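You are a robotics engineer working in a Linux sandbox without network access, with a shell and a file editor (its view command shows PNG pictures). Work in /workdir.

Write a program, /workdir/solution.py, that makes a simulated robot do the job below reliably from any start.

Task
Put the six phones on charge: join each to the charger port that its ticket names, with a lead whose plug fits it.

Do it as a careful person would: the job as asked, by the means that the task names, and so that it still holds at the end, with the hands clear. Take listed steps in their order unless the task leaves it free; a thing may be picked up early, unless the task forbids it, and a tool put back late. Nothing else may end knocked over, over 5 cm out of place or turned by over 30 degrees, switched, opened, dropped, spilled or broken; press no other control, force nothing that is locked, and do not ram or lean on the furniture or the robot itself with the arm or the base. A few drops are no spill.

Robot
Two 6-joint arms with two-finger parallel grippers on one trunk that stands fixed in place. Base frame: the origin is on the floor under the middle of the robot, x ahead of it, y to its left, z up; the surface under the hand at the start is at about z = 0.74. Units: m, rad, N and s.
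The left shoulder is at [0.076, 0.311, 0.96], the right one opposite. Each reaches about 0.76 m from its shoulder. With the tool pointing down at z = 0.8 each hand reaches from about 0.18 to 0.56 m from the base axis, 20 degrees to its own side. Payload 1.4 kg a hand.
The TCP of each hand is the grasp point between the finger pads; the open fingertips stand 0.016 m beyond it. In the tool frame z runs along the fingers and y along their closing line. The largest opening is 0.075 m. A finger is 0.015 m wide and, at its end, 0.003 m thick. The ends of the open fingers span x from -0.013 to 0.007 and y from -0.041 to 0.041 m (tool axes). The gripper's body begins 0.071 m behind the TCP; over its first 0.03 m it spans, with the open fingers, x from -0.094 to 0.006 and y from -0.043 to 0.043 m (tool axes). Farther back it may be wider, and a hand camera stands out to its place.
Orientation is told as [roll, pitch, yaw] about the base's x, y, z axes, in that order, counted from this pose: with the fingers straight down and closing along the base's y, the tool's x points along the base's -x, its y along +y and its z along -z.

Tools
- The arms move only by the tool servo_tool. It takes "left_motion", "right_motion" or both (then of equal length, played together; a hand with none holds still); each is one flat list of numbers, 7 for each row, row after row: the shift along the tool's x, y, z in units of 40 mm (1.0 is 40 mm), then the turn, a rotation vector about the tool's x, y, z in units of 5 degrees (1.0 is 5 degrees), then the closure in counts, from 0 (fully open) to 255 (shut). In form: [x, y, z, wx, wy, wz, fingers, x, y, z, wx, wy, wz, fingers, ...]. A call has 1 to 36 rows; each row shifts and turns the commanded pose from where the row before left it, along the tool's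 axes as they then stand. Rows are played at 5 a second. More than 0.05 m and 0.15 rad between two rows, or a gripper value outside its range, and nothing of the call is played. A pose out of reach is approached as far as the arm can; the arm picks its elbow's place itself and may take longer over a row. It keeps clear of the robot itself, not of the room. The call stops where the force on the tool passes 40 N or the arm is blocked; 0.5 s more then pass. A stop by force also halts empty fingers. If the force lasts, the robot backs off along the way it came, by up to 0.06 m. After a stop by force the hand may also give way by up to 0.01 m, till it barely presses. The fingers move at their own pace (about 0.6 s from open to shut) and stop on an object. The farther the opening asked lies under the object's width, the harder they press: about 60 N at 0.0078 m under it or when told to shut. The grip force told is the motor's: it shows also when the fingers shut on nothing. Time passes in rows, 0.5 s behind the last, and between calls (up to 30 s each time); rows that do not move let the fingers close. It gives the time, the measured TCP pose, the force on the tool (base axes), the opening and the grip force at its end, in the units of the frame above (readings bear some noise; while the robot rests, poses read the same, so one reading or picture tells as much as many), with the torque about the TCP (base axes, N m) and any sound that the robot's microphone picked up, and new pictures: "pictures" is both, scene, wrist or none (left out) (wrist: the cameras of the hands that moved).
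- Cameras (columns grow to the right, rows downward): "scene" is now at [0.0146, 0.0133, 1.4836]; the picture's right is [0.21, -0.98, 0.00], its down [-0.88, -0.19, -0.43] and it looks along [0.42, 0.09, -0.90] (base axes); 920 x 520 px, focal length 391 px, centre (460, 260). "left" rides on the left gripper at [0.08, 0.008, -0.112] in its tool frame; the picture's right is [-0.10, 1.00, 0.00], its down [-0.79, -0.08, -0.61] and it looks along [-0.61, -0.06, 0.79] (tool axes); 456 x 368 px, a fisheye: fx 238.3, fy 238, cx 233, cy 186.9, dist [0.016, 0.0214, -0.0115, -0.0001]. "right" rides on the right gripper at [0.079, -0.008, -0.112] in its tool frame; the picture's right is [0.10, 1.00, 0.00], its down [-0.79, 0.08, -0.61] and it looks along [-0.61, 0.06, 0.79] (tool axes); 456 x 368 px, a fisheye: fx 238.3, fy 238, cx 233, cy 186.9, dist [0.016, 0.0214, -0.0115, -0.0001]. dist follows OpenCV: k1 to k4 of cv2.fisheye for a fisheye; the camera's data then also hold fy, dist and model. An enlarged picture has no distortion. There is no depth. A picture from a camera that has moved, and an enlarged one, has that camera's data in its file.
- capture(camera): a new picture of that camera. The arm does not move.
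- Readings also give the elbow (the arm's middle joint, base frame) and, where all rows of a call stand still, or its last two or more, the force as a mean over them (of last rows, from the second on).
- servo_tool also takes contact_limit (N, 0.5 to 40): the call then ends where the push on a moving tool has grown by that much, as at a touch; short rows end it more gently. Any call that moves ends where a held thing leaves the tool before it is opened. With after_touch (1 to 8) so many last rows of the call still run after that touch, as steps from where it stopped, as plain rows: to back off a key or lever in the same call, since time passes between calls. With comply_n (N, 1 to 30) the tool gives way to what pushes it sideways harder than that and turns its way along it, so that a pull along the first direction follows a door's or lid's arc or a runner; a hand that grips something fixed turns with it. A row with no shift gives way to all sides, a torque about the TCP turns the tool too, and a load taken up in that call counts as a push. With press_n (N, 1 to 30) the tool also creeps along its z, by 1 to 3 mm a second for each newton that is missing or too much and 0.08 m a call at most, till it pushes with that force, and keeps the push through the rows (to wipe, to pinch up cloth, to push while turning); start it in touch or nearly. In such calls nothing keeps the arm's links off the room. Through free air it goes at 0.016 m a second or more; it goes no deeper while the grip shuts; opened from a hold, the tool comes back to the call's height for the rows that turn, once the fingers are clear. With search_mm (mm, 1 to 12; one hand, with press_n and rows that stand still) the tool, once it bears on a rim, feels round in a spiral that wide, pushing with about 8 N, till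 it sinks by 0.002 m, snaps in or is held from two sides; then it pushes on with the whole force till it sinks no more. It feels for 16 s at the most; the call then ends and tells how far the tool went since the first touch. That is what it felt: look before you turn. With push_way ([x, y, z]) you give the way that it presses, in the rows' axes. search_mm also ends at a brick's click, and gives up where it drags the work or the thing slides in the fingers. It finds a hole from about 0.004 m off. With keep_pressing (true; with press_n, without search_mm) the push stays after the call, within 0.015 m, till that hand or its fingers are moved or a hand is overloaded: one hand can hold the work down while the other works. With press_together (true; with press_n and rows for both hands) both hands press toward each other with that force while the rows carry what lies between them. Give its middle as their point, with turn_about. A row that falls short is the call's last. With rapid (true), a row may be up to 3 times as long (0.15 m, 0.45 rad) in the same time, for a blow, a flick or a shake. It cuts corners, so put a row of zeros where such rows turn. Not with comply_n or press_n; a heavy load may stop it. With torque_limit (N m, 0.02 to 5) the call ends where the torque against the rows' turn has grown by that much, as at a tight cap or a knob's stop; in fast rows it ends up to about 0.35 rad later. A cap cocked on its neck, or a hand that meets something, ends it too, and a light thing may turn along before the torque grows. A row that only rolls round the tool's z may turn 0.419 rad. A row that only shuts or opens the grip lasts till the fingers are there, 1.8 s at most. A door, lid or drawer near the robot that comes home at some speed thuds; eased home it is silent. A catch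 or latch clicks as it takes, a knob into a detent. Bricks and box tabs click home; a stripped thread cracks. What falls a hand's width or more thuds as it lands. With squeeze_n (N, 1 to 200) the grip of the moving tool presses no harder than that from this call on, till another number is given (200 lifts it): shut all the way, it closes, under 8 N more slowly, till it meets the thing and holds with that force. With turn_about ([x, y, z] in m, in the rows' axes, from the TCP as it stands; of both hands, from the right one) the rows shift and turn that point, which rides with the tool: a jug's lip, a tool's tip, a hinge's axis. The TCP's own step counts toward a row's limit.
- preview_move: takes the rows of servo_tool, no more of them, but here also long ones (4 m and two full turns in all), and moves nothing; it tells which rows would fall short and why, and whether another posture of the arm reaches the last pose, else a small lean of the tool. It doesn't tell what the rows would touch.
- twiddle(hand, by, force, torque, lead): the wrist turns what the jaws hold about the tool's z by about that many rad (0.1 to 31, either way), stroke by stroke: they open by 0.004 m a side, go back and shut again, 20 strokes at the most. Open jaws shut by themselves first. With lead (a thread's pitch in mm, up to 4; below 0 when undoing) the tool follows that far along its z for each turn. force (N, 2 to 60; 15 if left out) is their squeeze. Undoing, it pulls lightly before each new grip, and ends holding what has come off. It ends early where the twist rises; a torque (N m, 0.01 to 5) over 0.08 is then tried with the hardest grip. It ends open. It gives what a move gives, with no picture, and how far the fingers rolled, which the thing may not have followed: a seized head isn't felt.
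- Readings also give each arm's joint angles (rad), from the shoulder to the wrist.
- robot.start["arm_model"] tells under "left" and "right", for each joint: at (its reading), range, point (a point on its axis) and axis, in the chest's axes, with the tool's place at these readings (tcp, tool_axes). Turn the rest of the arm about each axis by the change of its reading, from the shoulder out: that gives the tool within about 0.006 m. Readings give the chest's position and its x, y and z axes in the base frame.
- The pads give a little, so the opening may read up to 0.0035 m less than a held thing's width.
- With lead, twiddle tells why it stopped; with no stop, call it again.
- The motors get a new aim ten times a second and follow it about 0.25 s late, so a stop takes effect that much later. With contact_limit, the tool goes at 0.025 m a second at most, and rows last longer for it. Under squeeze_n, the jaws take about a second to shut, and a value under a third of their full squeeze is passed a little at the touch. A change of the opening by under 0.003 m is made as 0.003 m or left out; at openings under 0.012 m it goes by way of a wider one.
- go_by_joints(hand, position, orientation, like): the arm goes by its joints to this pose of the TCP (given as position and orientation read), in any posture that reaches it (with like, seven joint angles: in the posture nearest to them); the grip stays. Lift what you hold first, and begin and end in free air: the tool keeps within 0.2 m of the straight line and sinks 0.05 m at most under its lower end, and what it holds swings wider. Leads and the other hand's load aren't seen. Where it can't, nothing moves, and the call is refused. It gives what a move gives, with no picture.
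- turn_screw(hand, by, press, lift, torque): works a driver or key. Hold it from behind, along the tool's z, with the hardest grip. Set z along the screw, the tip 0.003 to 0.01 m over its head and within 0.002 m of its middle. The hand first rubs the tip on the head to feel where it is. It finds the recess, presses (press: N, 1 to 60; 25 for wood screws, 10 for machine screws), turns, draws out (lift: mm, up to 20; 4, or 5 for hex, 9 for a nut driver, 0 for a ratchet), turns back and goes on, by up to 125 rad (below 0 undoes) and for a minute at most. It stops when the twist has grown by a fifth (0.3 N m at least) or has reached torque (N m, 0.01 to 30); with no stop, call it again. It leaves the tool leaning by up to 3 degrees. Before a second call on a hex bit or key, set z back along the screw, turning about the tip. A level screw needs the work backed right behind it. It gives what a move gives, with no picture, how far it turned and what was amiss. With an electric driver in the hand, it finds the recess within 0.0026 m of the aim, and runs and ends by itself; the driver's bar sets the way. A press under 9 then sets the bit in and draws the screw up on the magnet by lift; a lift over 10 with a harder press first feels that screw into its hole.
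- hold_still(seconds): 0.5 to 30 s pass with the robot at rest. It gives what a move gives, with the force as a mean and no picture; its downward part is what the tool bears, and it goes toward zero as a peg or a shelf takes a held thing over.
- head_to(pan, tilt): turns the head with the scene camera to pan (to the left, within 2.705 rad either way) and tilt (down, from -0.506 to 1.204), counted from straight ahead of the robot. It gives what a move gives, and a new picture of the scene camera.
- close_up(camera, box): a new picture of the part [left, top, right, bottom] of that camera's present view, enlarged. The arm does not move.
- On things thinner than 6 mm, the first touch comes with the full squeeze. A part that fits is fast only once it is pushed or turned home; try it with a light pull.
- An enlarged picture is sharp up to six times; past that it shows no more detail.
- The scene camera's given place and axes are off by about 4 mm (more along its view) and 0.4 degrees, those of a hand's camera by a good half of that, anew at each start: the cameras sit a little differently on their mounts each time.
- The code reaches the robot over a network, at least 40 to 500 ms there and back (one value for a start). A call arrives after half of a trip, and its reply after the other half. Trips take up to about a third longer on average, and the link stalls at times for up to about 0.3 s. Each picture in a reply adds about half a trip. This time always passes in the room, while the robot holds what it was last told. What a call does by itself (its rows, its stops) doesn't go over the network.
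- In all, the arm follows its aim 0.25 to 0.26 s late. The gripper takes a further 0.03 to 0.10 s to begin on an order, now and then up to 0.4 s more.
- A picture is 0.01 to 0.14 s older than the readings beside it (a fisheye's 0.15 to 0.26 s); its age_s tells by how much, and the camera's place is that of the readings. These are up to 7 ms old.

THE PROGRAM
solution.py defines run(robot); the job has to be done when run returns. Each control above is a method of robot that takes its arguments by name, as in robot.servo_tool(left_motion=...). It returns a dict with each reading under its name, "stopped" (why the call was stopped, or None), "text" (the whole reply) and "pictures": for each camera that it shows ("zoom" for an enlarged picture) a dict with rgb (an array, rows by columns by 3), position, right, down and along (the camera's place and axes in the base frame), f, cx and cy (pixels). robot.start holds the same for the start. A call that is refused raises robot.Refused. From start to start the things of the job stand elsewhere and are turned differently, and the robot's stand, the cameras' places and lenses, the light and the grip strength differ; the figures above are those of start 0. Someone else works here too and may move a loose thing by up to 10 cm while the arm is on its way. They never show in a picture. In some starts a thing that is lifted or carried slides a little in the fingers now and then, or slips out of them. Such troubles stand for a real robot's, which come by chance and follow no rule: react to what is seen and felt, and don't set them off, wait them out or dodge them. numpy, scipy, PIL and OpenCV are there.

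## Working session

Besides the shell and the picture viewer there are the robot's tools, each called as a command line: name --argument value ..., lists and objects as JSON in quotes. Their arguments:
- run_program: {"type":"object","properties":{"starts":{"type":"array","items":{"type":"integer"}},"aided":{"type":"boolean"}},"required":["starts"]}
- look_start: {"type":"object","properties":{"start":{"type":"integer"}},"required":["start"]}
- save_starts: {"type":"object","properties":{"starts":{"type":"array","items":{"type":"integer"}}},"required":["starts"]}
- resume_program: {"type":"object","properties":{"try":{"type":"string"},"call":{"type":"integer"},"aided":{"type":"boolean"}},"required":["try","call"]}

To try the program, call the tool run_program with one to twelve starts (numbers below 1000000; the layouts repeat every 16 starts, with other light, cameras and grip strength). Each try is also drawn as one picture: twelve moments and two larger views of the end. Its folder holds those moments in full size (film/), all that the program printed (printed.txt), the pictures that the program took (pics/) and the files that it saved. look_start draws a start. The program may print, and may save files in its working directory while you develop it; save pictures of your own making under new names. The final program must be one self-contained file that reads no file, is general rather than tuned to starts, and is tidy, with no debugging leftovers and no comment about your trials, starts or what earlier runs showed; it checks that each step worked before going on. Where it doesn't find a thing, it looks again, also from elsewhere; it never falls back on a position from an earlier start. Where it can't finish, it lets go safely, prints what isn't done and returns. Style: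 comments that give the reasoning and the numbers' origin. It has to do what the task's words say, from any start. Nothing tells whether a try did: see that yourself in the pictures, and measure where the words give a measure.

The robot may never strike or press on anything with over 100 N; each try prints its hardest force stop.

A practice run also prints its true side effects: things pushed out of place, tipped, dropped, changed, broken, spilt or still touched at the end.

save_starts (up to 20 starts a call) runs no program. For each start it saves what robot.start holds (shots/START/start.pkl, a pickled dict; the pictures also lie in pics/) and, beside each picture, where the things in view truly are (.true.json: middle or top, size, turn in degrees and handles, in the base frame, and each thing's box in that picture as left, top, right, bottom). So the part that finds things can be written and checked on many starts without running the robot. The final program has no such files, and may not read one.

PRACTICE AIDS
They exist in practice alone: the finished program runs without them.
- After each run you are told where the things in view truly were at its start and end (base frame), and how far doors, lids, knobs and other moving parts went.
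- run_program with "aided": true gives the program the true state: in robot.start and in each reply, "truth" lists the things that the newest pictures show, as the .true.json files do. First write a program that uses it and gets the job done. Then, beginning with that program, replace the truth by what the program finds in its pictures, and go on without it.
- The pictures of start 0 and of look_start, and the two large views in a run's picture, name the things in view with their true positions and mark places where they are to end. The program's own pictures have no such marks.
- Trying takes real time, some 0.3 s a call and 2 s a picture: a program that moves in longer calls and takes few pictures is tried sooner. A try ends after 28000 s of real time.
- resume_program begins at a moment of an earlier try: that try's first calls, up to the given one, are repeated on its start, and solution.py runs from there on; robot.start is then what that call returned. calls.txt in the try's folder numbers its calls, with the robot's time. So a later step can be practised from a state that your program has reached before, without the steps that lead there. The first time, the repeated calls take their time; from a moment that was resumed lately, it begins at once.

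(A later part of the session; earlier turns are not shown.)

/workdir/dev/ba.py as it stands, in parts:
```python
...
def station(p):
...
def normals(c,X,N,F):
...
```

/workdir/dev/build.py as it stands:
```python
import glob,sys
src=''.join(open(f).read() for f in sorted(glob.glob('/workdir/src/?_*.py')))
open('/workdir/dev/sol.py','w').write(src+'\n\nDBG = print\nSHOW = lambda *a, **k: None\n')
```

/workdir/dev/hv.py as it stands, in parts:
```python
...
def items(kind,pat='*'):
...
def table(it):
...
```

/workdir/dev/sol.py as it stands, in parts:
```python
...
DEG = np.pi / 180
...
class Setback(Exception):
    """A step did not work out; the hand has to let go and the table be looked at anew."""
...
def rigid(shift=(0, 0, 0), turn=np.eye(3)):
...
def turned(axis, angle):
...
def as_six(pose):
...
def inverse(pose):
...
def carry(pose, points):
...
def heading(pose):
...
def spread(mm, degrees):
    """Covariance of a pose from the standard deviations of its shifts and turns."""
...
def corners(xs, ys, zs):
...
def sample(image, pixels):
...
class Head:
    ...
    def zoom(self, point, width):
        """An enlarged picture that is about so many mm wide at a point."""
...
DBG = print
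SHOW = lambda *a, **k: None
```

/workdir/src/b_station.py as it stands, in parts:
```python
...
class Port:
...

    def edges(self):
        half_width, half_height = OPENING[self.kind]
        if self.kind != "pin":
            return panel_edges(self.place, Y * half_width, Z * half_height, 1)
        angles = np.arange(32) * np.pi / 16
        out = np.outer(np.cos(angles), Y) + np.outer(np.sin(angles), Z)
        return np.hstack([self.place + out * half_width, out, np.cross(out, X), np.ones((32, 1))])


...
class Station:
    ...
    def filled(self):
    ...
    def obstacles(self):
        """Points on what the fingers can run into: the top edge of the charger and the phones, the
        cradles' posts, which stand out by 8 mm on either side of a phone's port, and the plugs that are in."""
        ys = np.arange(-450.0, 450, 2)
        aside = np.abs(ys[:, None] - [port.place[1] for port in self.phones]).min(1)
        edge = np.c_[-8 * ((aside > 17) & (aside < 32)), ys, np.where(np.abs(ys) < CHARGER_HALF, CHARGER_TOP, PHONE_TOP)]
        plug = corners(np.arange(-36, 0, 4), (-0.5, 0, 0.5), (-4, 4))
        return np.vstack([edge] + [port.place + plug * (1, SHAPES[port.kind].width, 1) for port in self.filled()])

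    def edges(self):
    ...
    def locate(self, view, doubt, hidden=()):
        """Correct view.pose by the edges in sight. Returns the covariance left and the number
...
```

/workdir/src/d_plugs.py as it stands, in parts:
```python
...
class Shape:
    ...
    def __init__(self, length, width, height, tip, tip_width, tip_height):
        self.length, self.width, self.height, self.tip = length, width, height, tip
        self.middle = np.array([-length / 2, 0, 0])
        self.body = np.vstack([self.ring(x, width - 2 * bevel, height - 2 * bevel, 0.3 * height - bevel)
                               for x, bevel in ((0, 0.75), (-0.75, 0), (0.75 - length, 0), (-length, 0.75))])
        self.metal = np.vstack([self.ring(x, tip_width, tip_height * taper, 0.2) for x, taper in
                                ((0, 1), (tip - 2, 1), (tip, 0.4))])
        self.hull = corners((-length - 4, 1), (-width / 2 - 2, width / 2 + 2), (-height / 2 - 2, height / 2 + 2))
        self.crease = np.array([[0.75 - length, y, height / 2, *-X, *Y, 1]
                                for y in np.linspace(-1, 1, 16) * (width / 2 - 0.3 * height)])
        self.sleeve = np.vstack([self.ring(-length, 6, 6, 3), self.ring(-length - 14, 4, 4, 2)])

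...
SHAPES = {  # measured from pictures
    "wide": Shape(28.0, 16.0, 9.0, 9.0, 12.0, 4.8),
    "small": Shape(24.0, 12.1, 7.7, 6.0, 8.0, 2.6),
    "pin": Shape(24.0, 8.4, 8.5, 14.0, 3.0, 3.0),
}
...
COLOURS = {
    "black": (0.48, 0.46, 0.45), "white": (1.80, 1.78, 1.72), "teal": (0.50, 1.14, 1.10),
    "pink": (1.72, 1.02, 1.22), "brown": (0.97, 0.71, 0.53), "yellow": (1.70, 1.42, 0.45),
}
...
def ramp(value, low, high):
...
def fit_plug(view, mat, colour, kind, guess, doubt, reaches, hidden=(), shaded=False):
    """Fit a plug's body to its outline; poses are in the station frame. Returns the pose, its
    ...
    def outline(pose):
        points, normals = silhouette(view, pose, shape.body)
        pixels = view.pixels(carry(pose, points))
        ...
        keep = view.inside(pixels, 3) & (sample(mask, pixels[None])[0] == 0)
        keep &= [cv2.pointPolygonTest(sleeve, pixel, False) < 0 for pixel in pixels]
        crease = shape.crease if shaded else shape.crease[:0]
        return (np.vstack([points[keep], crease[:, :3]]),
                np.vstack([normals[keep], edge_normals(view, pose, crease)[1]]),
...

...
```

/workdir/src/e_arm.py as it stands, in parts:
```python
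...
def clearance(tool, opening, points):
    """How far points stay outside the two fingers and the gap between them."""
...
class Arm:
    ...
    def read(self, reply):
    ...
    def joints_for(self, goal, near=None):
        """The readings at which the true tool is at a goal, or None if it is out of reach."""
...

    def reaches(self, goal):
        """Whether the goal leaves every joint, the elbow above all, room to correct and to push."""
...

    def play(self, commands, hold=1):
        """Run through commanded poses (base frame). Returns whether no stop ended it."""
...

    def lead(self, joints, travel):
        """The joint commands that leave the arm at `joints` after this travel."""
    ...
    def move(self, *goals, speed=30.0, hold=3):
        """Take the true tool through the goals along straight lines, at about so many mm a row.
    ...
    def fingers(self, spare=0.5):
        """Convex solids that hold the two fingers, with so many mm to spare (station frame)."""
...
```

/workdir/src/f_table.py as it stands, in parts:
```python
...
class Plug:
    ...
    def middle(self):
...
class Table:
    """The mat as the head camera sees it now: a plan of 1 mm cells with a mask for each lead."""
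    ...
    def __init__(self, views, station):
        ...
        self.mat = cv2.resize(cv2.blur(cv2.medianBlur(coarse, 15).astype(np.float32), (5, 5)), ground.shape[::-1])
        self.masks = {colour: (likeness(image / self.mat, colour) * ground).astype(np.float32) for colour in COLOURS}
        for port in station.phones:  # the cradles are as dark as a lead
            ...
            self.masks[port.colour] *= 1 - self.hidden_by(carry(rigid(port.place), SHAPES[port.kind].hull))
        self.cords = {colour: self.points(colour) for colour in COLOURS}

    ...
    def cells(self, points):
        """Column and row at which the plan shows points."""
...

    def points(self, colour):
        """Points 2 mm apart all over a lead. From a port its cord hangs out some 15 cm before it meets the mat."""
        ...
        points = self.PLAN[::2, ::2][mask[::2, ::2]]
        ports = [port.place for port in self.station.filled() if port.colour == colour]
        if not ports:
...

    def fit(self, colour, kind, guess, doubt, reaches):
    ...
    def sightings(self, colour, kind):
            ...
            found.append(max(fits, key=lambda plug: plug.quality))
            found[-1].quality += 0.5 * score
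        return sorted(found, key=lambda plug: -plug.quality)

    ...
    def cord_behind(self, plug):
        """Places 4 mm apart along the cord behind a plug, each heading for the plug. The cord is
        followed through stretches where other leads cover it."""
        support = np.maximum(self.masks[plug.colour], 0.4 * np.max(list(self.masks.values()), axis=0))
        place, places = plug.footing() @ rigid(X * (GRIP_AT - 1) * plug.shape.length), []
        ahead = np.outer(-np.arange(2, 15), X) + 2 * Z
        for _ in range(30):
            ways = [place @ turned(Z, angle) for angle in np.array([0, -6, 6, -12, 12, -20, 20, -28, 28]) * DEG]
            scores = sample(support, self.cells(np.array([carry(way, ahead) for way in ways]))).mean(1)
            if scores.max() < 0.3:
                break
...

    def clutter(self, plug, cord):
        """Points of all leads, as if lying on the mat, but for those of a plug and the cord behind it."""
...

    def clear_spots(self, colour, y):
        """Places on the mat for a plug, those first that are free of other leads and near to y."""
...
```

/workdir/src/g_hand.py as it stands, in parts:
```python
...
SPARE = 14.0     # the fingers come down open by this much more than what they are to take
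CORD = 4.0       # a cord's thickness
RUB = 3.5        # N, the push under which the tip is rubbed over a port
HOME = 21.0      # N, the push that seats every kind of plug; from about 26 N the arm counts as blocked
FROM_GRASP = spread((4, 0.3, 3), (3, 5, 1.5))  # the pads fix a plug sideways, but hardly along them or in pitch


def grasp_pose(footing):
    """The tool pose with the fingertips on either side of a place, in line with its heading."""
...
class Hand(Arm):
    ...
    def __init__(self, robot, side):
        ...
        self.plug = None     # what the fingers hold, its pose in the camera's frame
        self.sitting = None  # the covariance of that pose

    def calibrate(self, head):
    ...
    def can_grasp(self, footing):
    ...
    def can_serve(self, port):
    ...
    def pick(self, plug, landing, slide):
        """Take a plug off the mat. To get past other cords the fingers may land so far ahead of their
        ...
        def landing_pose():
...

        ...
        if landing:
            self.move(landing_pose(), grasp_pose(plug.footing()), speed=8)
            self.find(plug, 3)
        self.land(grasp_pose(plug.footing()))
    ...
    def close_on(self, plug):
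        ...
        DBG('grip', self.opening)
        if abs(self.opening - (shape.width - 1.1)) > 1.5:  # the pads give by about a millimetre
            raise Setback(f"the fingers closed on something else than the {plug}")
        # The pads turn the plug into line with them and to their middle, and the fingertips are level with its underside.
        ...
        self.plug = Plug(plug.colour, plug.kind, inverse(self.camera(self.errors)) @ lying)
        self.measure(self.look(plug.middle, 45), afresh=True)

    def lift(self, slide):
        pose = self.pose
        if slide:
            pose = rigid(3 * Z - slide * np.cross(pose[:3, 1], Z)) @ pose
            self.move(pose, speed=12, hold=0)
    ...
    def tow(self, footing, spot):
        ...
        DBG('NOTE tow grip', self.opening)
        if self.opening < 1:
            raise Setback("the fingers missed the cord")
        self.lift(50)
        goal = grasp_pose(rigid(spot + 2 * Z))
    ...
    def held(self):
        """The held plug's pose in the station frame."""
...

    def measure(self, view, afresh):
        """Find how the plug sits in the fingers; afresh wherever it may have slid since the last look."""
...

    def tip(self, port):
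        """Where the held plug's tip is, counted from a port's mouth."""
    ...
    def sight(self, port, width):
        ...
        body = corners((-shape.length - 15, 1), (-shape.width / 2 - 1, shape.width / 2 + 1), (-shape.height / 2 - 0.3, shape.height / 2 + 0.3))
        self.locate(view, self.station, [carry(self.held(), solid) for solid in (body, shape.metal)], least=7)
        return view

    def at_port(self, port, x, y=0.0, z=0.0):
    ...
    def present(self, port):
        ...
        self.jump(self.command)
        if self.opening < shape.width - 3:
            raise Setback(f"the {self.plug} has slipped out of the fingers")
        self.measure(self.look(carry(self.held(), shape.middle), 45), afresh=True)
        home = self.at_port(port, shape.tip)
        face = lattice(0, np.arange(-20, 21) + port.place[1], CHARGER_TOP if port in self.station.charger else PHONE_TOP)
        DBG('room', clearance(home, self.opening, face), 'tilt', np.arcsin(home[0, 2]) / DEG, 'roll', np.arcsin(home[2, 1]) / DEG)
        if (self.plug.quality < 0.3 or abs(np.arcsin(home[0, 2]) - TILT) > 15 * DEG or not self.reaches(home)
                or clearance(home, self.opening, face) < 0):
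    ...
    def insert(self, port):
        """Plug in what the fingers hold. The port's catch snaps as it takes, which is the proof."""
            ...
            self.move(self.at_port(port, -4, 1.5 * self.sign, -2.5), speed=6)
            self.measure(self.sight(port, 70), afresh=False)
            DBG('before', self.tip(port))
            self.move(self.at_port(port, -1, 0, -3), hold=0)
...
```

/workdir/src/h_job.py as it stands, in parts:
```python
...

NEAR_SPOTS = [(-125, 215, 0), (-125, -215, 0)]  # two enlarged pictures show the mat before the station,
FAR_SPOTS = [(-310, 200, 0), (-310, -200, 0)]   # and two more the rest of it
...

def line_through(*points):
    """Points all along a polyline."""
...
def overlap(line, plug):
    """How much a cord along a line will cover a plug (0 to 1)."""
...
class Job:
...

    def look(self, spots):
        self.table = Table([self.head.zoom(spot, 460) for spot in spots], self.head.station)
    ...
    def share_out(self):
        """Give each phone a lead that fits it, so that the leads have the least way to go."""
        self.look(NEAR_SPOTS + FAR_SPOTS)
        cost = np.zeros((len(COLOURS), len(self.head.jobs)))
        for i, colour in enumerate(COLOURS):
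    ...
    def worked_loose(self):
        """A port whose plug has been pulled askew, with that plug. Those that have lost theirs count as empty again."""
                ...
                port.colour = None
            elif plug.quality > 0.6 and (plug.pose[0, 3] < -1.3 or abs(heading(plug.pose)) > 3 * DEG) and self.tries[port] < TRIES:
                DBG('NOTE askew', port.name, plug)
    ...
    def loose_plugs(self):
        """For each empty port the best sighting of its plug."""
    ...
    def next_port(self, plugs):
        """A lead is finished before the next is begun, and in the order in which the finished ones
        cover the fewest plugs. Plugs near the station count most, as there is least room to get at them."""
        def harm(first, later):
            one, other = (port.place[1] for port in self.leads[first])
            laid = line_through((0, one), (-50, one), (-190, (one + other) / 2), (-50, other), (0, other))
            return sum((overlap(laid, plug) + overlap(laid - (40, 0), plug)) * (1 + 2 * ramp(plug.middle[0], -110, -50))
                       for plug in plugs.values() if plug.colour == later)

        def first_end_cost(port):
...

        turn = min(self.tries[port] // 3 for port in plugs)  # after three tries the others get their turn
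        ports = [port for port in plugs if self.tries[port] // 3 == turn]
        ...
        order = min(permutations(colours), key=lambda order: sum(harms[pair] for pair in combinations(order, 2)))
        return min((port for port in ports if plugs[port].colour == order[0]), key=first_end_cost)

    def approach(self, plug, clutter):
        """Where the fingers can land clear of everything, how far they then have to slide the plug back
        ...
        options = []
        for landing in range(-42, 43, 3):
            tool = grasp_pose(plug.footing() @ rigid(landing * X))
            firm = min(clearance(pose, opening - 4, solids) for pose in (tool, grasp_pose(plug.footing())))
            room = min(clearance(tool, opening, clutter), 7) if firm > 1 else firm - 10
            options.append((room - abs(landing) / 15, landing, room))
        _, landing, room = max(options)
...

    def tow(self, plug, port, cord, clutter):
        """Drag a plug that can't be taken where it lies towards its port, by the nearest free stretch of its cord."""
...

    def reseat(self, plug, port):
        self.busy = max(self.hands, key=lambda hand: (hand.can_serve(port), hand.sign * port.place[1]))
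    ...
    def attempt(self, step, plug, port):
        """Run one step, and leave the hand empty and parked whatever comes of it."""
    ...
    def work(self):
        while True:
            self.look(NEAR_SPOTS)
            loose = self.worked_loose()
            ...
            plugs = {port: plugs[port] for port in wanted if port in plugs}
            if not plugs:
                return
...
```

View /workdir/v/a.png

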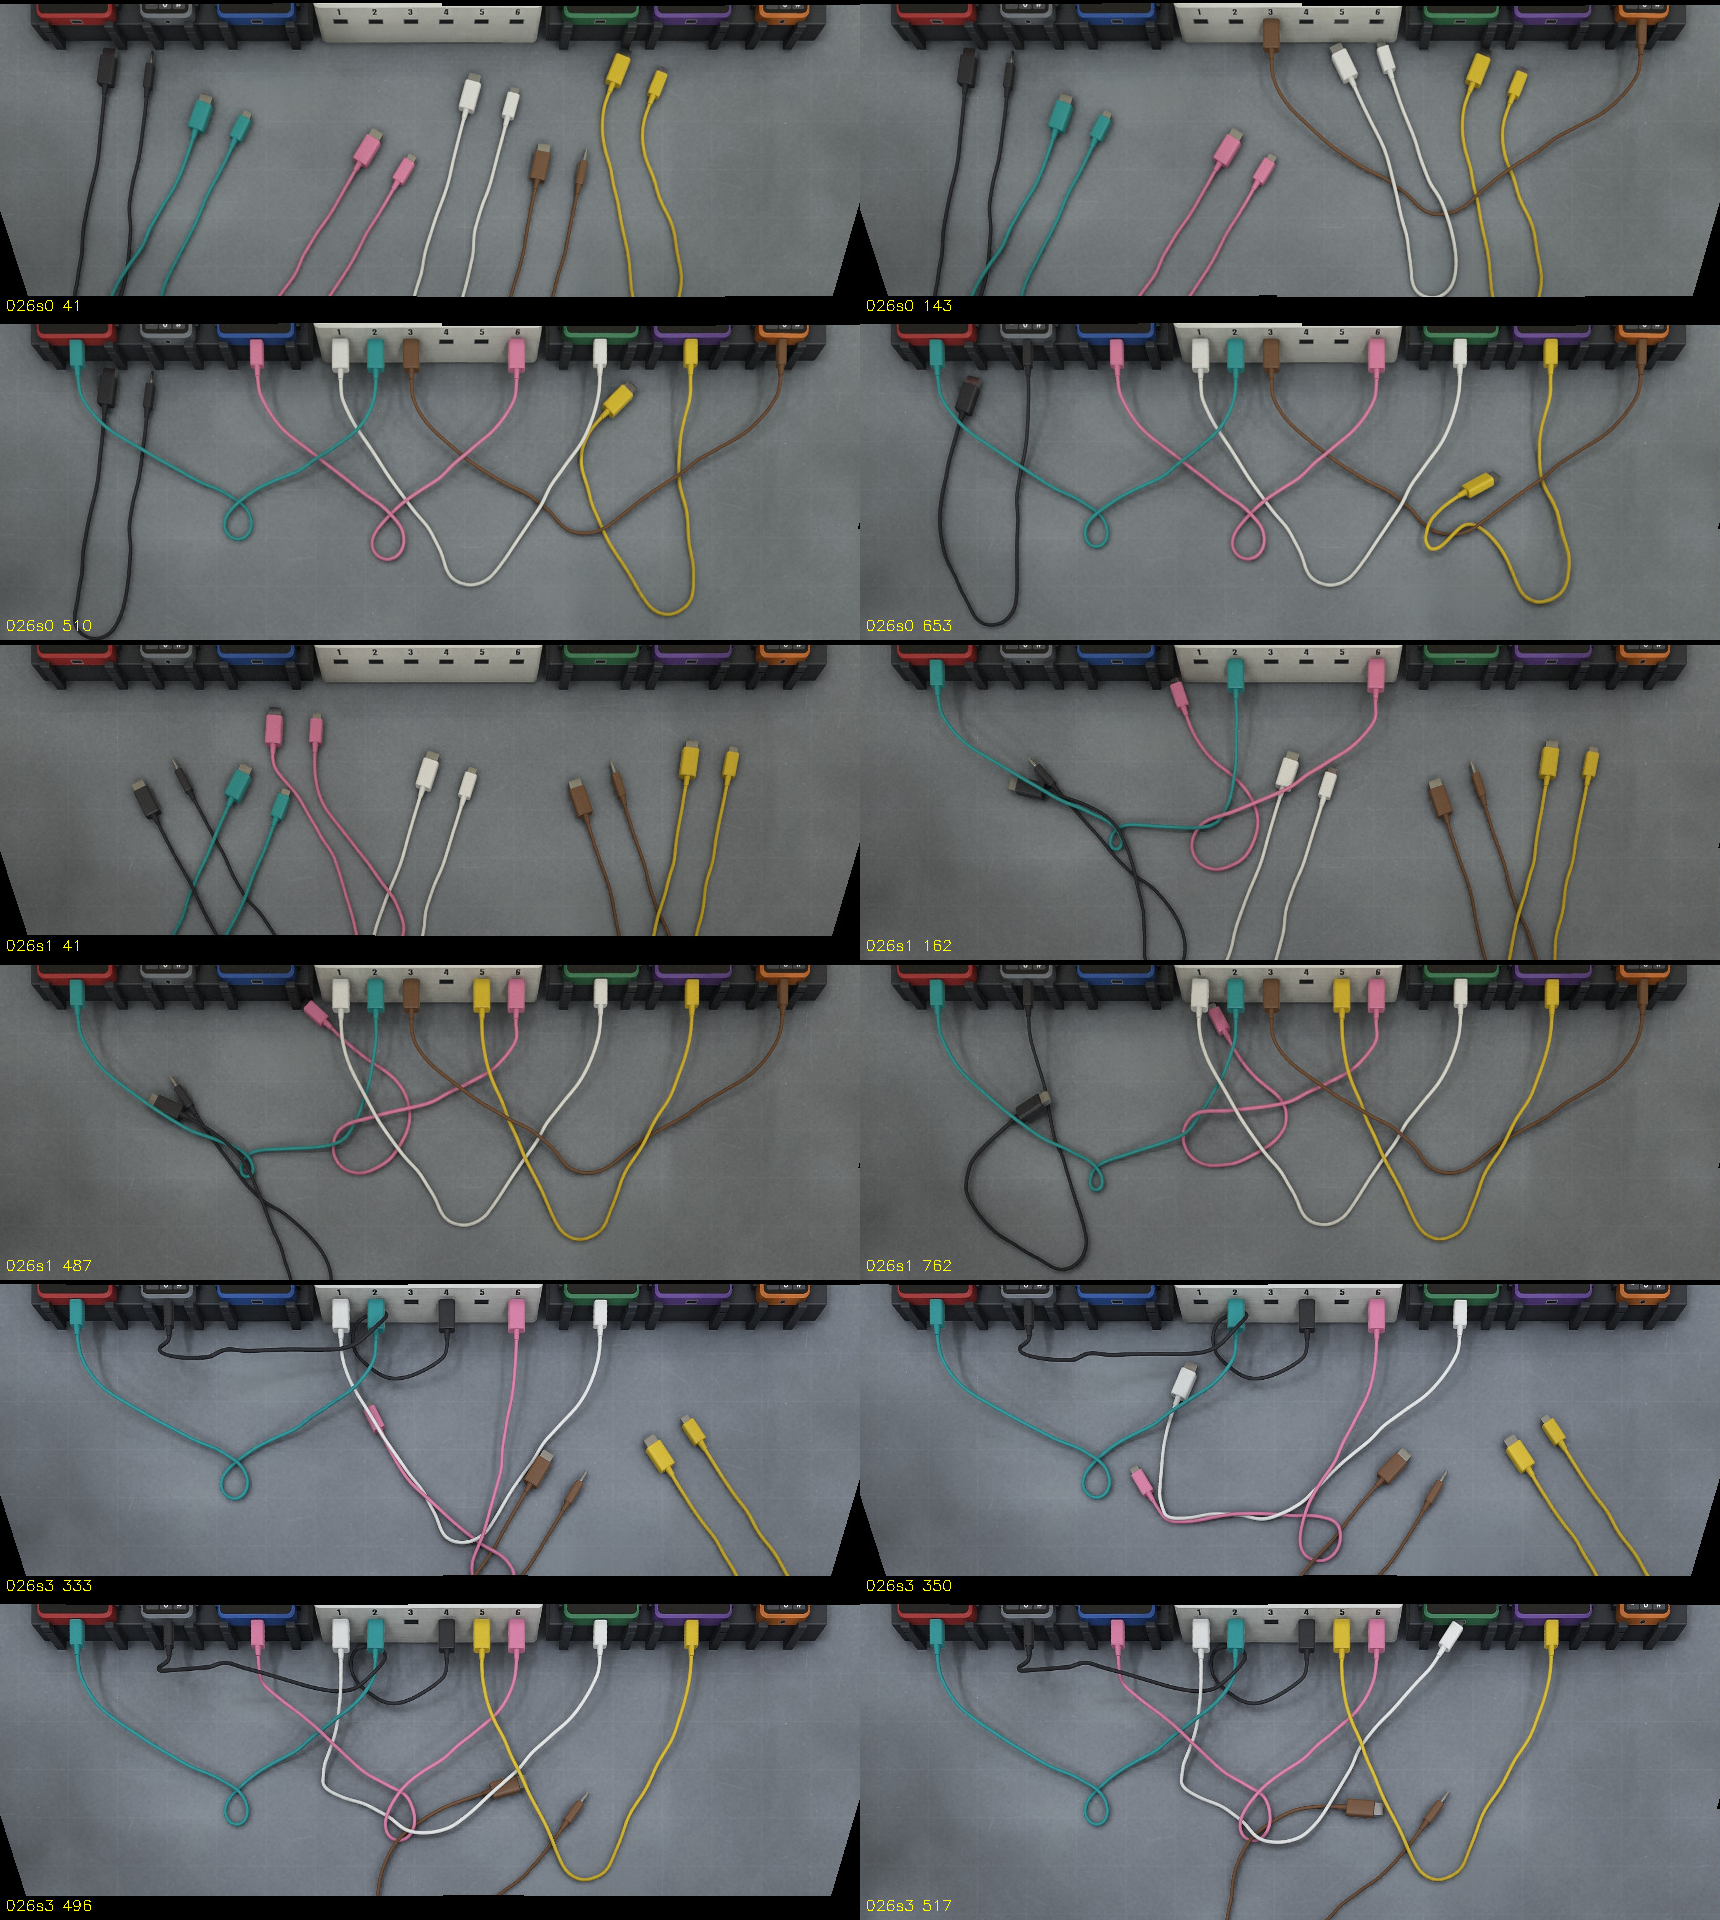

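```bash
cd /workdir && python3 dev/att.py runs/026_* 2>&1 | grep -E "miss| pin (ph|c)|Error" | cut -c1-200; grep -B1 "closed on" runs/026_*/log.txt | grep grip; grep -B12 "NOTE askew" runs/026_start0/log.txt | grep "port 1 "; grep -B3 "sits badly" runs/026_*/log.txt | cut -c1-160
```

```text
t0  100 bro pin ph6 r  miss end  11.6  0.8 -0.6 | z -0.5 1.0 | y 4.4 -3.4 | x 4.0 4.0
t0  112 bro pin ph6 r  miss end  12.2  1.1  0.6 | z 0.1 1.3 | y 3.4 -2.9 | x 4.4 4.4
t0  125 bro pin ph6 r  miss end  14.1 -1.4  2.0 | z 0.5 1.8 2.0 | y 2.8 -2.9 | x 3.5 4.6
t0  136 bro pin ph6 r  HIT  end  19.3 -0.4  7.7 | z 9.2 | y 2.1 0.0 | x 15.8 15.8
t0  551 bla pin ph2 l  HIT  end  15.1 -1.6  2.5 | z 1.4 | y 2.1 0.0 | x 4.7 4.7
t1  240 whi wid c1 l   miss end   1.7 -0.2  0.8 | z -1.7 -2.3 -0.9 -0.8 -0.1 1.1 2.2 | y 2.1 -2.9 | x 1.2 1.3
t1  342 yel wid c5 r   miss end   6.4 -0.2 -0.3 | z 0.3 1.0 -0.1 1.3 -0.1 0.8 0.1 0.7 | y 1.6 -1.9 | x 2.5 2.5
t1  437 bro pin ph6 r  HIT  end  15.6 -0.4  0.8 | z 2.5 | y 2.7 0.0 | x 4.5 4.5
t1  705 bla pin ph2 l  miss end  12.1 -1.6  0.0 | z 1.8 | y 1.2 0.0 | x 5.1 5.1
t1  718 bla pin ph2 l  HIT  end  15.3 -1.5  2.5 | z -0.6 0.4 1.3 | y 3.2 -3.2 | x 3.9 5.0
t2  139 whi wid c1 l   miss end   7.6 -2.4 -0.5 | z 1.0 | y 2.4 0.0 | x 4.5 4.5
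t2  275 bla pin ph2 l  miss end   9.1  0.6 -0.1 | z 1.3 1.1 2.0 1.8 2.4 2.1 2.3 2.9 | y 2.2 -2.4 | x 3.7 4.1
t2  286 bla pin ph2 l  miss end  13.1 -1.8  0.7 | z 2.3 | y 2.6 0.0 | x 4.9 4.9
t2  297 bla pin ph2 l  miss end  14.8 -1.7  1.2 | z 3.2 | y 2.4 0.0 | x 6.5 6.5
t2  308 bla pin ph2 l  miss end   8.8  1.1  4.7 | z 4.1 | y 3.8 0.0 | x 7.2 7.2
t2  346 bla pin ph2 l  HIT  end  13.2  0.1  1.6 | z -0.6 -0.4 0.4 1.0 1.5 2.3 2.5 2.6 | y 1.8 -3.0 | x 0.1 2.4
t2  448 bro pin ph6 r  HIT  end  15.8 -1.0  2.1 | z 2.1 | y 2.8 0.0 | x 6.1 6.1
t3  141 bla pin ph2 l  HIT  end  15.8 -0.7  0.4 | z 2.1 | y 1.5 0.0 | x 5.3 5.3
t3  222 tea sma ph1 l  miss end   0.7 -2.3 -0.5 | z -1.1 -0.5 -0.3 0.0 0.6 0.5 1.2 1.3 | y -2.2 -5.8 | x 1.6 1.6
t3  565 bro pin ph6 r  HIT  end  14.9 -0.5  1.9 | z 1.0 1.6 1.6 | y 2.5 -2.3 | x 4.1 4.4
runs/026_start0/log.txt-[520] grip 7.0
runs/026_start0/log.txt-[663] grip 12.7
runs/026_start1/log.txt-[574] grip 1.9
runs/026_start1/log.txt-[660] grip 11.6
runs/026_start3/log.txt-[508] grip 0.0
[253] at charger port 1 white wide plug 1.00 x -0.7 a 5.2
[253] NOTE askew charger port 1 white wide plug
runs/026_start0/log.txt-[298] in hand share 0.86 [ 0.77 -0.14  0.76 -2.66 -0.68 -0.62] sd [1.61 0.19 0.73 1.15 0.77 0.58]
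runs/026_start0/log.txt-[303] in hand share 0.94 [ 0.27 -0.07 -0.09 -0.68 -0.38 -0.2 ] sd [1.33 0.17 0.64 1.02 0.58 0.53]
runs/026_start0/log.txt-[303] room 9.791376478760512 tilt 29.28808490313373 roll 2.985304663146137
runs/026_start0/log.txt:[303] SETBACK the pink wide plug sits badly in the fingers
```

```bash
cd /workdir && sed -n '/^\[246\] MOVE/,/^\[309\]/p' runs/026_start2/log.txt | grep -vE "locate|scrub" | cut -c1-150; cd runs/026_start2/ov; python3 /workdir/dev/mont.py -c 5 /workdir/v/a.png $(ls | awk '$0>"0255" && $0<"0308"' | grep plug)
```

```text
[246] MOVE black pin plug [-72. 255.] 42 phone 2 from the left ['left'] q1.43 land 0 slide 0 room 7
[250] see black pin plug share 0.79 [-1.23 -0.43  0.26  2.84  2.22 -0.16]
[252] see black pin plug share 0.70 [-0.6  -0.65 -0.42  0.92  0.32 -0.17]
[255] down [ 0.66  0.02  1.03 -0.02  0.17 -0.02] z -1.2330052693191504
[256] grip 7.2
[257] in hand share 0.53 [ 0.45  0.03  0.14  0.18  0.34 -0.4 ] sd [2.96 0.25 1.15 2.86 1.14 1.08]
[261] in hand share 0.61 [ 2.55  0.04 -0.79 -0.1  -0.78  0.14] sd [2.67 0.24 1.1  2.85 1.11 1.  ]
[261] room 16.074260020941065 tilt 32.820721500420575 roll 0.07961462005339576
[265] in hand share 0.28 [ 0.21  0.02 -0.06  0.03 -0.04  0.04] sd [2.41 0.25 1.02 2.77 1.06 0.91]
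[265] before [-6.18  0.44 -3.72]
[275] pushed 21.0 [ 9.1   0.63 -0.15]
[275] RESULT black pin plug 0 [ 9.1   0.63 -0.15] False
[279] in hand share 0.69 [ 2.02  0.06 -0.37 -0.38 -1.54  0.37] sd [2.55 0.25 1.14 2.82 1.18 0.98]
[279] room 17.4964679759001 tilt 31.234617912597294 roll 0.41916535014810913
[283] in hand share 0.39 [ 1.08  0.01 -0.24 -0.07 -0.62  0.31] sd [2.18 0.25 1.01 2.74 1.02 0.87]
[283] before [-4.73 -0.48 -3.72]
[286] pushed 22.0 [13.1  -1.82  0.68]
[286] RESULT black pin plug 1 [13.1  -1.82  0.68] False
[290] in hand share 0.71 [ 1.15  0.09 -0.41 -0.73 -0.58  0.3 ] sd [2.28 0.23 1.07 2.74 1.08 0.86]
[290] room 18.620287631521002 tilt 30.01689484613765 roll 1.2036602105426502
[294] in hand share 0.36 [ 0.34  0.02 -0.   -0.26 -0.36 -0.07] sd [2.07 0.24 0.98 2.67 0.93 0.84]
[294] before [-4.07 -0.49 -1.91]
[297] pushed 23.0 [14.75 -1.73  1.17]
[297] RESULT black pin plug 2 [14.75 -1.73  1.17] False
[301] in hand share 0.68 [ 0.25  0.04 -0.08 -0.3  -0.19  0.37] sd [2.32 0.23 1.1  2.75 1.05 0.85]
[301] room 18.84275463869085 tilt 29.468105839557833 roll 1.7502481006710822
[305] in hand share 0.51 [ 0.45  0.02 -0.02 -0.19 -0.44  0.03] sd [1.98 0.24 0.96 2.63 0.86 0.78]
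[305] before [-4.34  0.73 -2.52]
[308] stopped: stopped in row 10 (left hand): the arm was blocked; the commanded pose is now the measured one
[308] pushed 24.0 [8.85 1.15 4.7 ]
[308] RESULT black pin plug 3 [8.85 1.15 4.7 ] False
[309] SETBACK the black pin plug does not go into phone 2 from the left
```

View /workdir/v/a.png

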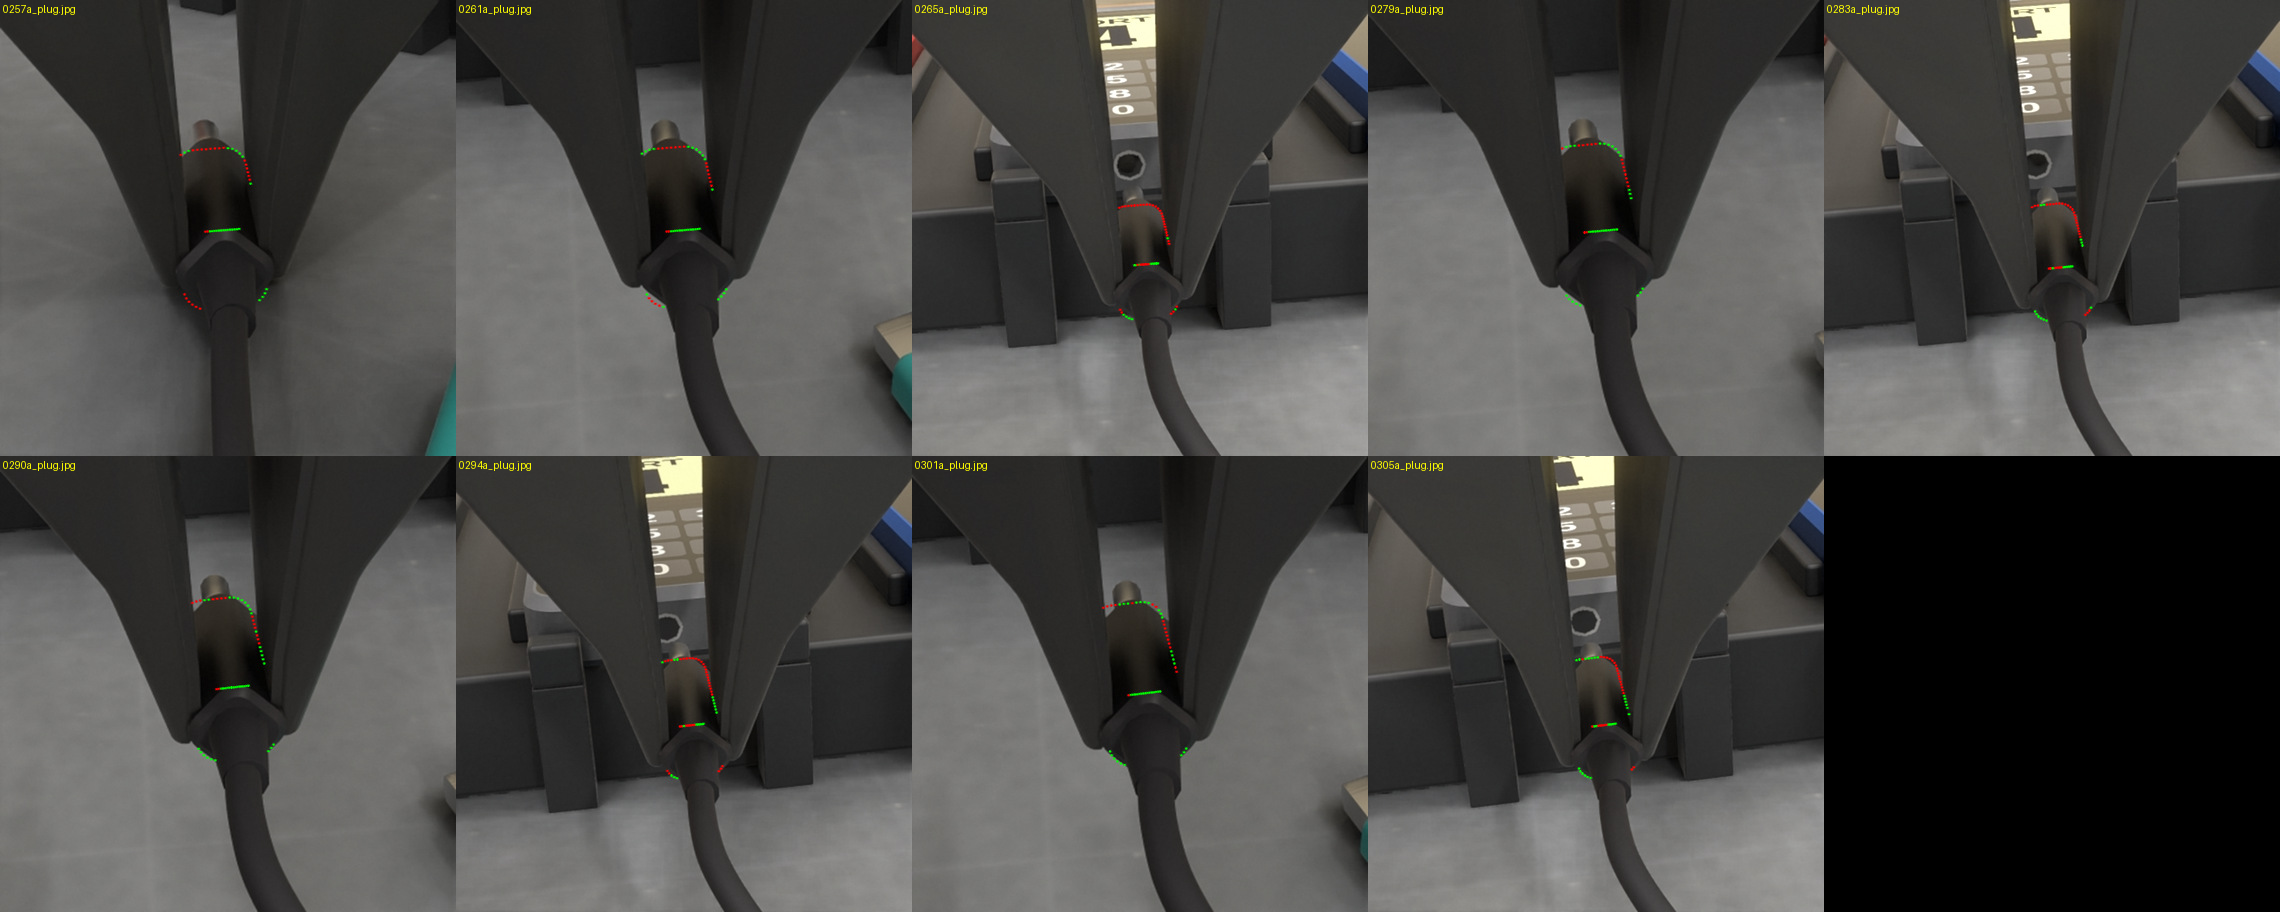

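```bash
cd /workdir && python3 - <<'EOF'
def edit(p,*pairs):
    p='/workdir/src/'+p; s=open(p).read()
    for a,b in pairs:
        if isinstance(a,tuple):
            i=s.index(a[0]); j=s.index(a[1],i) if a[1] else len(s); s=s[:i]+b+s[j:]
        else:
            assert s.count(a)==1,(p,a,s.count(a)); s=s.replace(a,b)
    open(p,'w').write(s)
open('/workdir/dev/ed.py','w').write('''def edit(p,*pairs):
    p='/workdir/src/'+p; s=open(p).read()
    for a,b in pairs:
        if isinstance(a,tuple):
            i=s.index(a[0]); j=s.index(a[1],i) if a[1] else len(s); s=s[:i]+b+s[j:]
        else:
            assert s.count(a)==1,(p,a,s.count(a)); s=s.replace(a,b)
    open(p,'w').write(s)
''')
edit('d_plugs.py',
(('        self.crease = np.array(','        self.sleeve ='),'''        # The edges between the rear face and the top and sides, as in panel_edges, and those faces' normals.
        faces = [(Z, height, Y, width), (Y, width, Z, height), (-Y, width, Z, height)]
        self.creases = np.array([[*(X * (0.75 - length) + up * depth / 2 + along * part * (span / 2 - 0.3 * height)),
                                  *-X, *along, 1, *up]
                                 for up, depth, along, span in faces for part in np.linspace(-1, 1, 16)])
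'''),
('''        crease = shape.crease if shaded else shape.crease[:0]
''','''        crease = shape.creases[shaded & (shape.creases[:, 10:] @ guess[2, :3] > 0.6)]
'''))
edit('e_arm.py',
(('    def reaches(self, goal):','    def play('),'''    def reaches(self, goal, bend=0.5):
        """Whether the goal leaves every joint room to correct and to push, and the elbow bent by so much."""
        joints = self.joints_for(goal)
        return joints is not None and joints[2] > bend and np.abs(joints - self.chain.limits.T).min() > 0.12

'''))
edit('f_table.py',
('''        self.masks = {colour:''','''        # Along the station's foot runs a band of shade, which is not to be taken for the black lead.
        band = (image / self.mat)[-40:].mean(2)
        self.mat[-40:] *= np.clip(ndimage.median_filter(band, (1, 81)), 0.55, 1)[..., None]
        self.masks = {colour:'''),
('''            found[-1].quality += 0.5 * score
''','''            cord = self.cord_behind(found[-1])[3:15]
            trails = sum(sample(self.masks[colour], self.cells(place[None, None, :3, 3] + 2 * Z))[0, 0] for place in cord)
            found[-1].quality += 0.5 * score - 0.3 * ramp(trails, 5, 0)
'''),
('[:4]:\n            lying','[:6]:\n            lying'),
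('''        support = np.maximum(self.masks[plug.colour], 0.4 * np.max(list(self.masks.values()), axis=0))
''','''        support = np.maximum(self.masks[plug.colour], 0.4 * self.covered)
'''),
('''        self.cords = {colour''','''        self.covered = np.max(list(self.masks.values()), axis=0)
        self.cords = {colour'''),
('        for _ in range(30):\n            ways','        for _ in range(50):\n            ways'),
('            if scores.max() < 0.3:','            if scores.max() < 0.3 or not -390 < place[0, 3] < -12:'),
('''    def clutter(self, plug, cord):''','''    def lies_on(self, colour, plug):
        """Whether a lead crosses on top of a plug's cord."""
        line = np.array([carry(place, [(0, 0, 2), (2, 0, 2)]) for place in self.cord_behind(plug)]).reshape(1, -1, 3)
        return line.size > 0 and sample(self.solid[colour].astype(np.float32), self.cells(line)).sum() > 1.2

    def clutter(self, plug, cord):'''),
(('    def points(self, colour):','        ports = [port.place'),'''    def tidied(self, colour):
        """A lead's mask without specks."""
        mask = self.masks[colour] > 0.5
        if colour == "black":  # so are the shadows at the foot of the station and of the other leads
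            others = np.max([self.masks[other] for other in COLOURS if other != colour], axis=0) > 0.5
            mask &= ~ndimage.binary_dilation(others, np.ones((9, 9))) & (self.PLAN[..., 0] < -24)
        labels, _ = ndimage.label(ndimage.binary_opening(mask, np.ones((2, 2))))
        return (labels > 0) & (np.bincount(labels.ravel())[labels] > 30)

    def points(self, colour):
        """Points 2 mm apart all over a lead. From a port its cord hangs out some 15 cm before it meets the mat."""
        points = self.PLAN[::2, ::2][self.tidied(colour)[::2, ::2]]
'''),
(('    def lies_on(self, colour, plug):','    def clutter('),'''    def lying_on(self, plug):
        """The colours of the other leads that cross on top of a plug's cord."""
        line = np.array([carry(place, [(0, 0, 2), (2, 0, 2)]) for place in self.cord_behind(plug)] + [[plug.middle] * 2])
        return {colour for colour, mask in self.masks.items()
                if colour != plug.colour and np.sum(sample(mask, self.cells(line)) > 0.7) > 0}

'''))
edit('g_hand.py',
('''FROM_GRASP = spread((4, 0.3, 3), (3, 5, 1.5))  # the pads fix a plug sideways, but hardly along them or in pitch
''','''# The pads fix a plug sideways. The mat gives its height and pitch at the grasp, but it may slide later.
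AT_GRASP = spread((4, 0.3, 1.2), (3, 3, 1.5))
AFTER_CARRYING = spread((3, 0.3, 2.5), (3, 5, 1.5))
'''),
('''        self.sitting = None  # the covariance of that pose
''','''        self.grasped = None  # that pose as it was at the grasp
'''),
('''            self.move(landing_pose(), grasp_pose(plug.footing()), speed=8)
''','''            self.move(rigid(PLOUGH * Z) @ landing_pose(), rigid(PLOUGH * Z) @ grasp_pose(plug.footing()), speed=8)
'''),
('''RUB = 3.5 ''','''PLOUGH = 5.0     # at this height the fingertips pass over a cord on the mat, where lower down they would drag it
RUB = 3.5 '''),
('''        if abs(self.opening - (shape.width - 1.1)) > 1.5:  # the pads give by about a millimetre
''','''        # A plug that has rolled on its side is taken all the same: laid down elsewhere, it rolls back.
        if not shape.height - 3 < self.opening < shape.width + 0.5:
'''),
('''        self.measure(self.look(plug.middle, 45), afresh=True)

''','''        self.grasped = self.plug.pose
        self.measure(AT_GRASP)
        self.grasped = self.plug.pose

'''),
('pose = rigid(3 * Z - slide','pose = rigid(PLOUGH * Z - slide'),
('''        if self.opening < 1:
            raise Setback("the fingers missed the cord")
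''',''),
(('    def measure(self, view, afresh):','    def tip('),'''    def measure(self, doubt):
        """Find how the plug sits in the fingers. A pin plug is round to the touch and may sit at any roll."""
        plug = self.plug
        view = self.look(carry(self.held(), plug.shape.middle), 45)
        guess = view.pose @ self.grasped
        fits = [fit_plug(view, self.mat, plug.colour, plug.kind, guess @ turned(X, roll * DEG), doubt + spread(0, (8 * bool(roll), 0, 0)),
                         (4, 2.5, 1.5, 0.8, 0.5, 0.5), self.fingers(0.1), shaded=True)
                for roll in ((0, -22, 22, 45) if plug.kind == "pin" else (0,))]
        pose, left, plug.quality = max(fits, key=lambda fit: fit[2])
        DBG('in hand share %.2f' % plug.quality, as_six(inverse(guess) @ pose) / np.r_[1, 1, 1, [DEG] * 3], np.array([fit[2] for fit in fits]))
        if plug.kind == "pin":
            pose = pose @ turned(X, -as_six(inverse(guess) @ pose)[3])
        plug.pose = inverse(view.pose) @ pose

'''),
('''        self.locate(view, self.station, [carry(self.held(), solid) for solid in (body, shape.metal)], least=7)
        return view
''','''        self.locate(view, self.station, [carry(self.held(), solid) for solid in (body, shape.metal)], least=7)
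'''),
('''        if self.opening < shape.width - 3:
            raise Setback(f"the {self.plug} has slipped out of the fingers")
        self.measure(self.look(carry(self.held(), shape.middle), 45), afresh=True)
''','''        if self.opening < shape.width - 2.6:  # the pads give by about a millimetre
            raise Setback(f"the {self.plug} is on its side or has slipped")
        self.measure(AFTER_CARRYING)
'''),
('not self.reaches(home)','not self.reaches(home, 0.3)'),
('            self.measure(self.sight(port, 70), afresh=False)\n','            self.sight(port, 70)\n'),
)
edit('h_job.py',
(('NEAR_SPOTS =','def line_through'),'''MAT_SPOTS = [(-125, 215, 0), (-125, -215, 0), (-310, 200, 0), (-310, -200, 0)]  # four enlarged pictures show the mat
TRIES = 10  # for each port


'''),
(('    def look(self, spots):','        SHOW('),'''    def look(self):
        self.table = Table([self.head.zoom(spot, 460) for spot in MAT_SPOTS], self.head.station)
'''),
('self.look(NEAR_SPOTS + FAR_SPOTS)\n        cost','self.look()\n        cost'),
('abs(heading(plug.pose)) > 3 * DEG','abs(heading(plug.pose)) > 2.5 * DEG'),
('''            return sum((overlap(laid, plug) + overlap(laid - (40, 0), plug)) * (1 + 2 * ramp(plug.middle[0], -110, -50))
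                       for plug in plugs.values() if plug.colour == later)
''','''            covered = sum((overlap(laid, plug) + overlap(laid - (40, 0), plug)) * (1 + 2 * ramp(plug.middle[0], -110, -50))
                          for plug in plugs.values() if plug.colour == later)
            return covered + 2.5 * any(later in on_top[port] for port in self.leads[first] if port in plugs)
'''),
('''        turn = min(self.tries''','''        def beneath(port):
            solid = self.head.station.plug_in(port)
            return [other for other in ports if other is not port
                    and clearance(grasp_pose(plugs[other].footing()), plugs[other].shape.width + SPARE, solid) < 3]

        on_top = {port: self.table.lying_on(plug) for port, plug in plugs.items()}
        DBG('ontop', {str(plugs[port]): colours for port, colours in on_top.items() if colours})
        turn = min(self.tries'''),
('''        return min((port for port in ports if plugs[port].colour == order[0]), key=first_end_cost)
''','''        port = min((port for port in ports if plugs[port].colour == order[0]), key=first_end_cost)
        for _ in range(3):  # whatever lies right under that port has to be fetched first
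            port = next(iter(beneath(port)), port)
        return port
'''),
('cover the fewest plugs. Plugs near the station count most, as there is least room to get at them."""',
 '''cover the fewest plugs. Plugs near the station count most, as there is least room to get at them.
        A lead that lies on another goes before it, as it would be dragged into a tangle."""'''),
('range(-42, 43, 3)','range(-42, 22, 3)'),
('''            firm = min(clearance(pose, opening - 4, solids) for pose in (tool, grasp_pose(plug.footing())))
            room = min(clearance(tool, opening, clutter), 7) if firm > 1 else firm - 10
''','''            firm = min(clearance(pose, opening - 4, solids) for pose in (tool, grasp_pose(plug.footing())))
            room = min(clearance(tool, opening, clutter), 7) if firm > 1 else firm - 10
'''),
(('    def tow(self, plug, port, cord, clutter):','    def reseat('),'''    def tow_hold(self, port, cord, clutter):
        """The nearest free stretch of a cord that a hand can take: the room there, the hand and the place."""
        solids, options = self.head.station.obstacles(), [(-np.inf, -np.inf, None, None)]
        for (count, footing), hand in product(enumerate(cord[4:]), self.hands):
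            for way in (footing, footing @ turned(Z, np.pi)):
                if way[0, 3] < -25 and hand.can_grasp(way) and clearance(grasp_pose(way), CORD + SPARE, solids) > 4:
                    room = min(clearance(grasp_pose(way), CORD + SPARE, clutter), 5)
                    options.append((room - count / 5 + hand.can_serve(port), room, hand, way))
                    break
        return max(options, key=lambda option: option[0])[1:]

    def tow(self, plug, port, footing):
        """Drag a plug by its cord to a free spot that lies more towards its port."""
        trail = X * min(np.linalg.norm(plug.middle - footing[:3, 3]), 80)
        y = np.clip(port.place[1], plug.middle[1] - 90, plug.middle[1] + 90)
        spots = (spot - trail for spot in self.table.clear_spots(plug.colour, y))
        DBG('NOTE tow', self.busy.side, footing[:3, 3].round()[:2])
        self.busy.tow(footing, next((spot for spot in spots if self.busy.can_grasp(rigid(spot))), footing[:3, 3] - 50 * X))

    def connect(self, plug, port):
        cord = self.table.cord_behind(plug)
        clutter = self.table.clutter(plug, cord)
        landing, slide, room = self.approach(plug, clutter)
        places = [plug.footing() @ rigid(X * shift) for shift in (landing, 0, -slide)]
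        hands = [hand for hand in self.hands if hand.can_serve(port) and all(map(hand.can_grasp, places))]
        DBG('MOVE', plug, plug.middle.round()[:2], round(heading(plug.pose) / DEG), port.name, [hand.side for hand in hands], 'q%.2f' % plug.quality, 'land %d slide %.0f room %.0f' % (landing, slide, room))
        # A plug that is hemmed in is towed; as it may spring back, each other try is made all the same.
        barred, tries = not hands or room < -15, self.tries[port]
        if barred or room < 1 and tries % 2 == 1 or tries in (5, 8):
            room, self.busy, footing = self.tow_hold(port, cord, clutter)
            if room > 0 or barred and self.busy:
                return self.tow(plug, port, footing)
            if barred:
                self.letdowns.append(plug.middle)
                raise Setback(f"neither the {plug} nor its cord can be reached")
        self.busy = max(hands, key=lambda hand: hand.sign * (plug.middle[1] + port.place[1]))
        try:
            self.busy.pick(plug, landing, slide)
        except Setback:
            self.letdowns.append(plug.middle)
            raise
        self.busy.insert(port)

'''),
(('            self.look(NEAR_SPOTS)','            if not plugs:'),'''            self.look()
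            loose = self.worked_loose()
            if loose:
                self.attempt(self.reseat, loose[1], loose[0])
                continue
            plugs = {port: plug for port, plug in self.loose_plugs().items() if self.tries[port] < TRIES}
'''))
edit('b_station.py',
(('        plug = corners(np.arange(-36','    def edges(self):\n        plates'),'''        return np.vstack([edge] + [self.plug_in(port) for port in self.filled()])

    @staticmethod
    def plug_in(port):
        """Points on the plug that sits, or will sit, in a port, with its stiff sleeve."""
        return port.place + corners(np.arange(-36, 0, 4), np.array([-0.5, 0, 0.5]) * SHAPES[port.kind].width, (-4, 4))

'''))
EOF
python3 dev/build.py; cat dev/harvest.py 2>/dev/null | head -40; ls dev
```

```text
__pycache__
att.py
ba.pkl
ba.py
ba0.py
ba2.py
ba3.pkl
ba3.py
build.py
cmd_left.pkl
cmd_left_a.pkl
cmd_left_b.pkl
cmd_right.pkl
cmd_right_a.pkl
cmd_right_b.pkl
dbg.py
ed.py
ev.py
exp.py
geo.py
h_025_start0.pkl
h_025_start1.pkl
h_025_start2.pkl
h_025_start3.pkl
hv.py
kfit.py
kfit2.py
mont.py
plans.py
plot.py
rec.py
replay.py
sol.py
sol025.py
src025
t1.py
t10.py
t11.py
t12.py
t13.py
t14.py
t15.py
t16.py
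t17.py
t18.py
t19.py
t2.py
t20.py
t21.py
t3.py
t4.py
t5.py
t6.py
t7.py
t8.py
t9.py
xs.pkl
```

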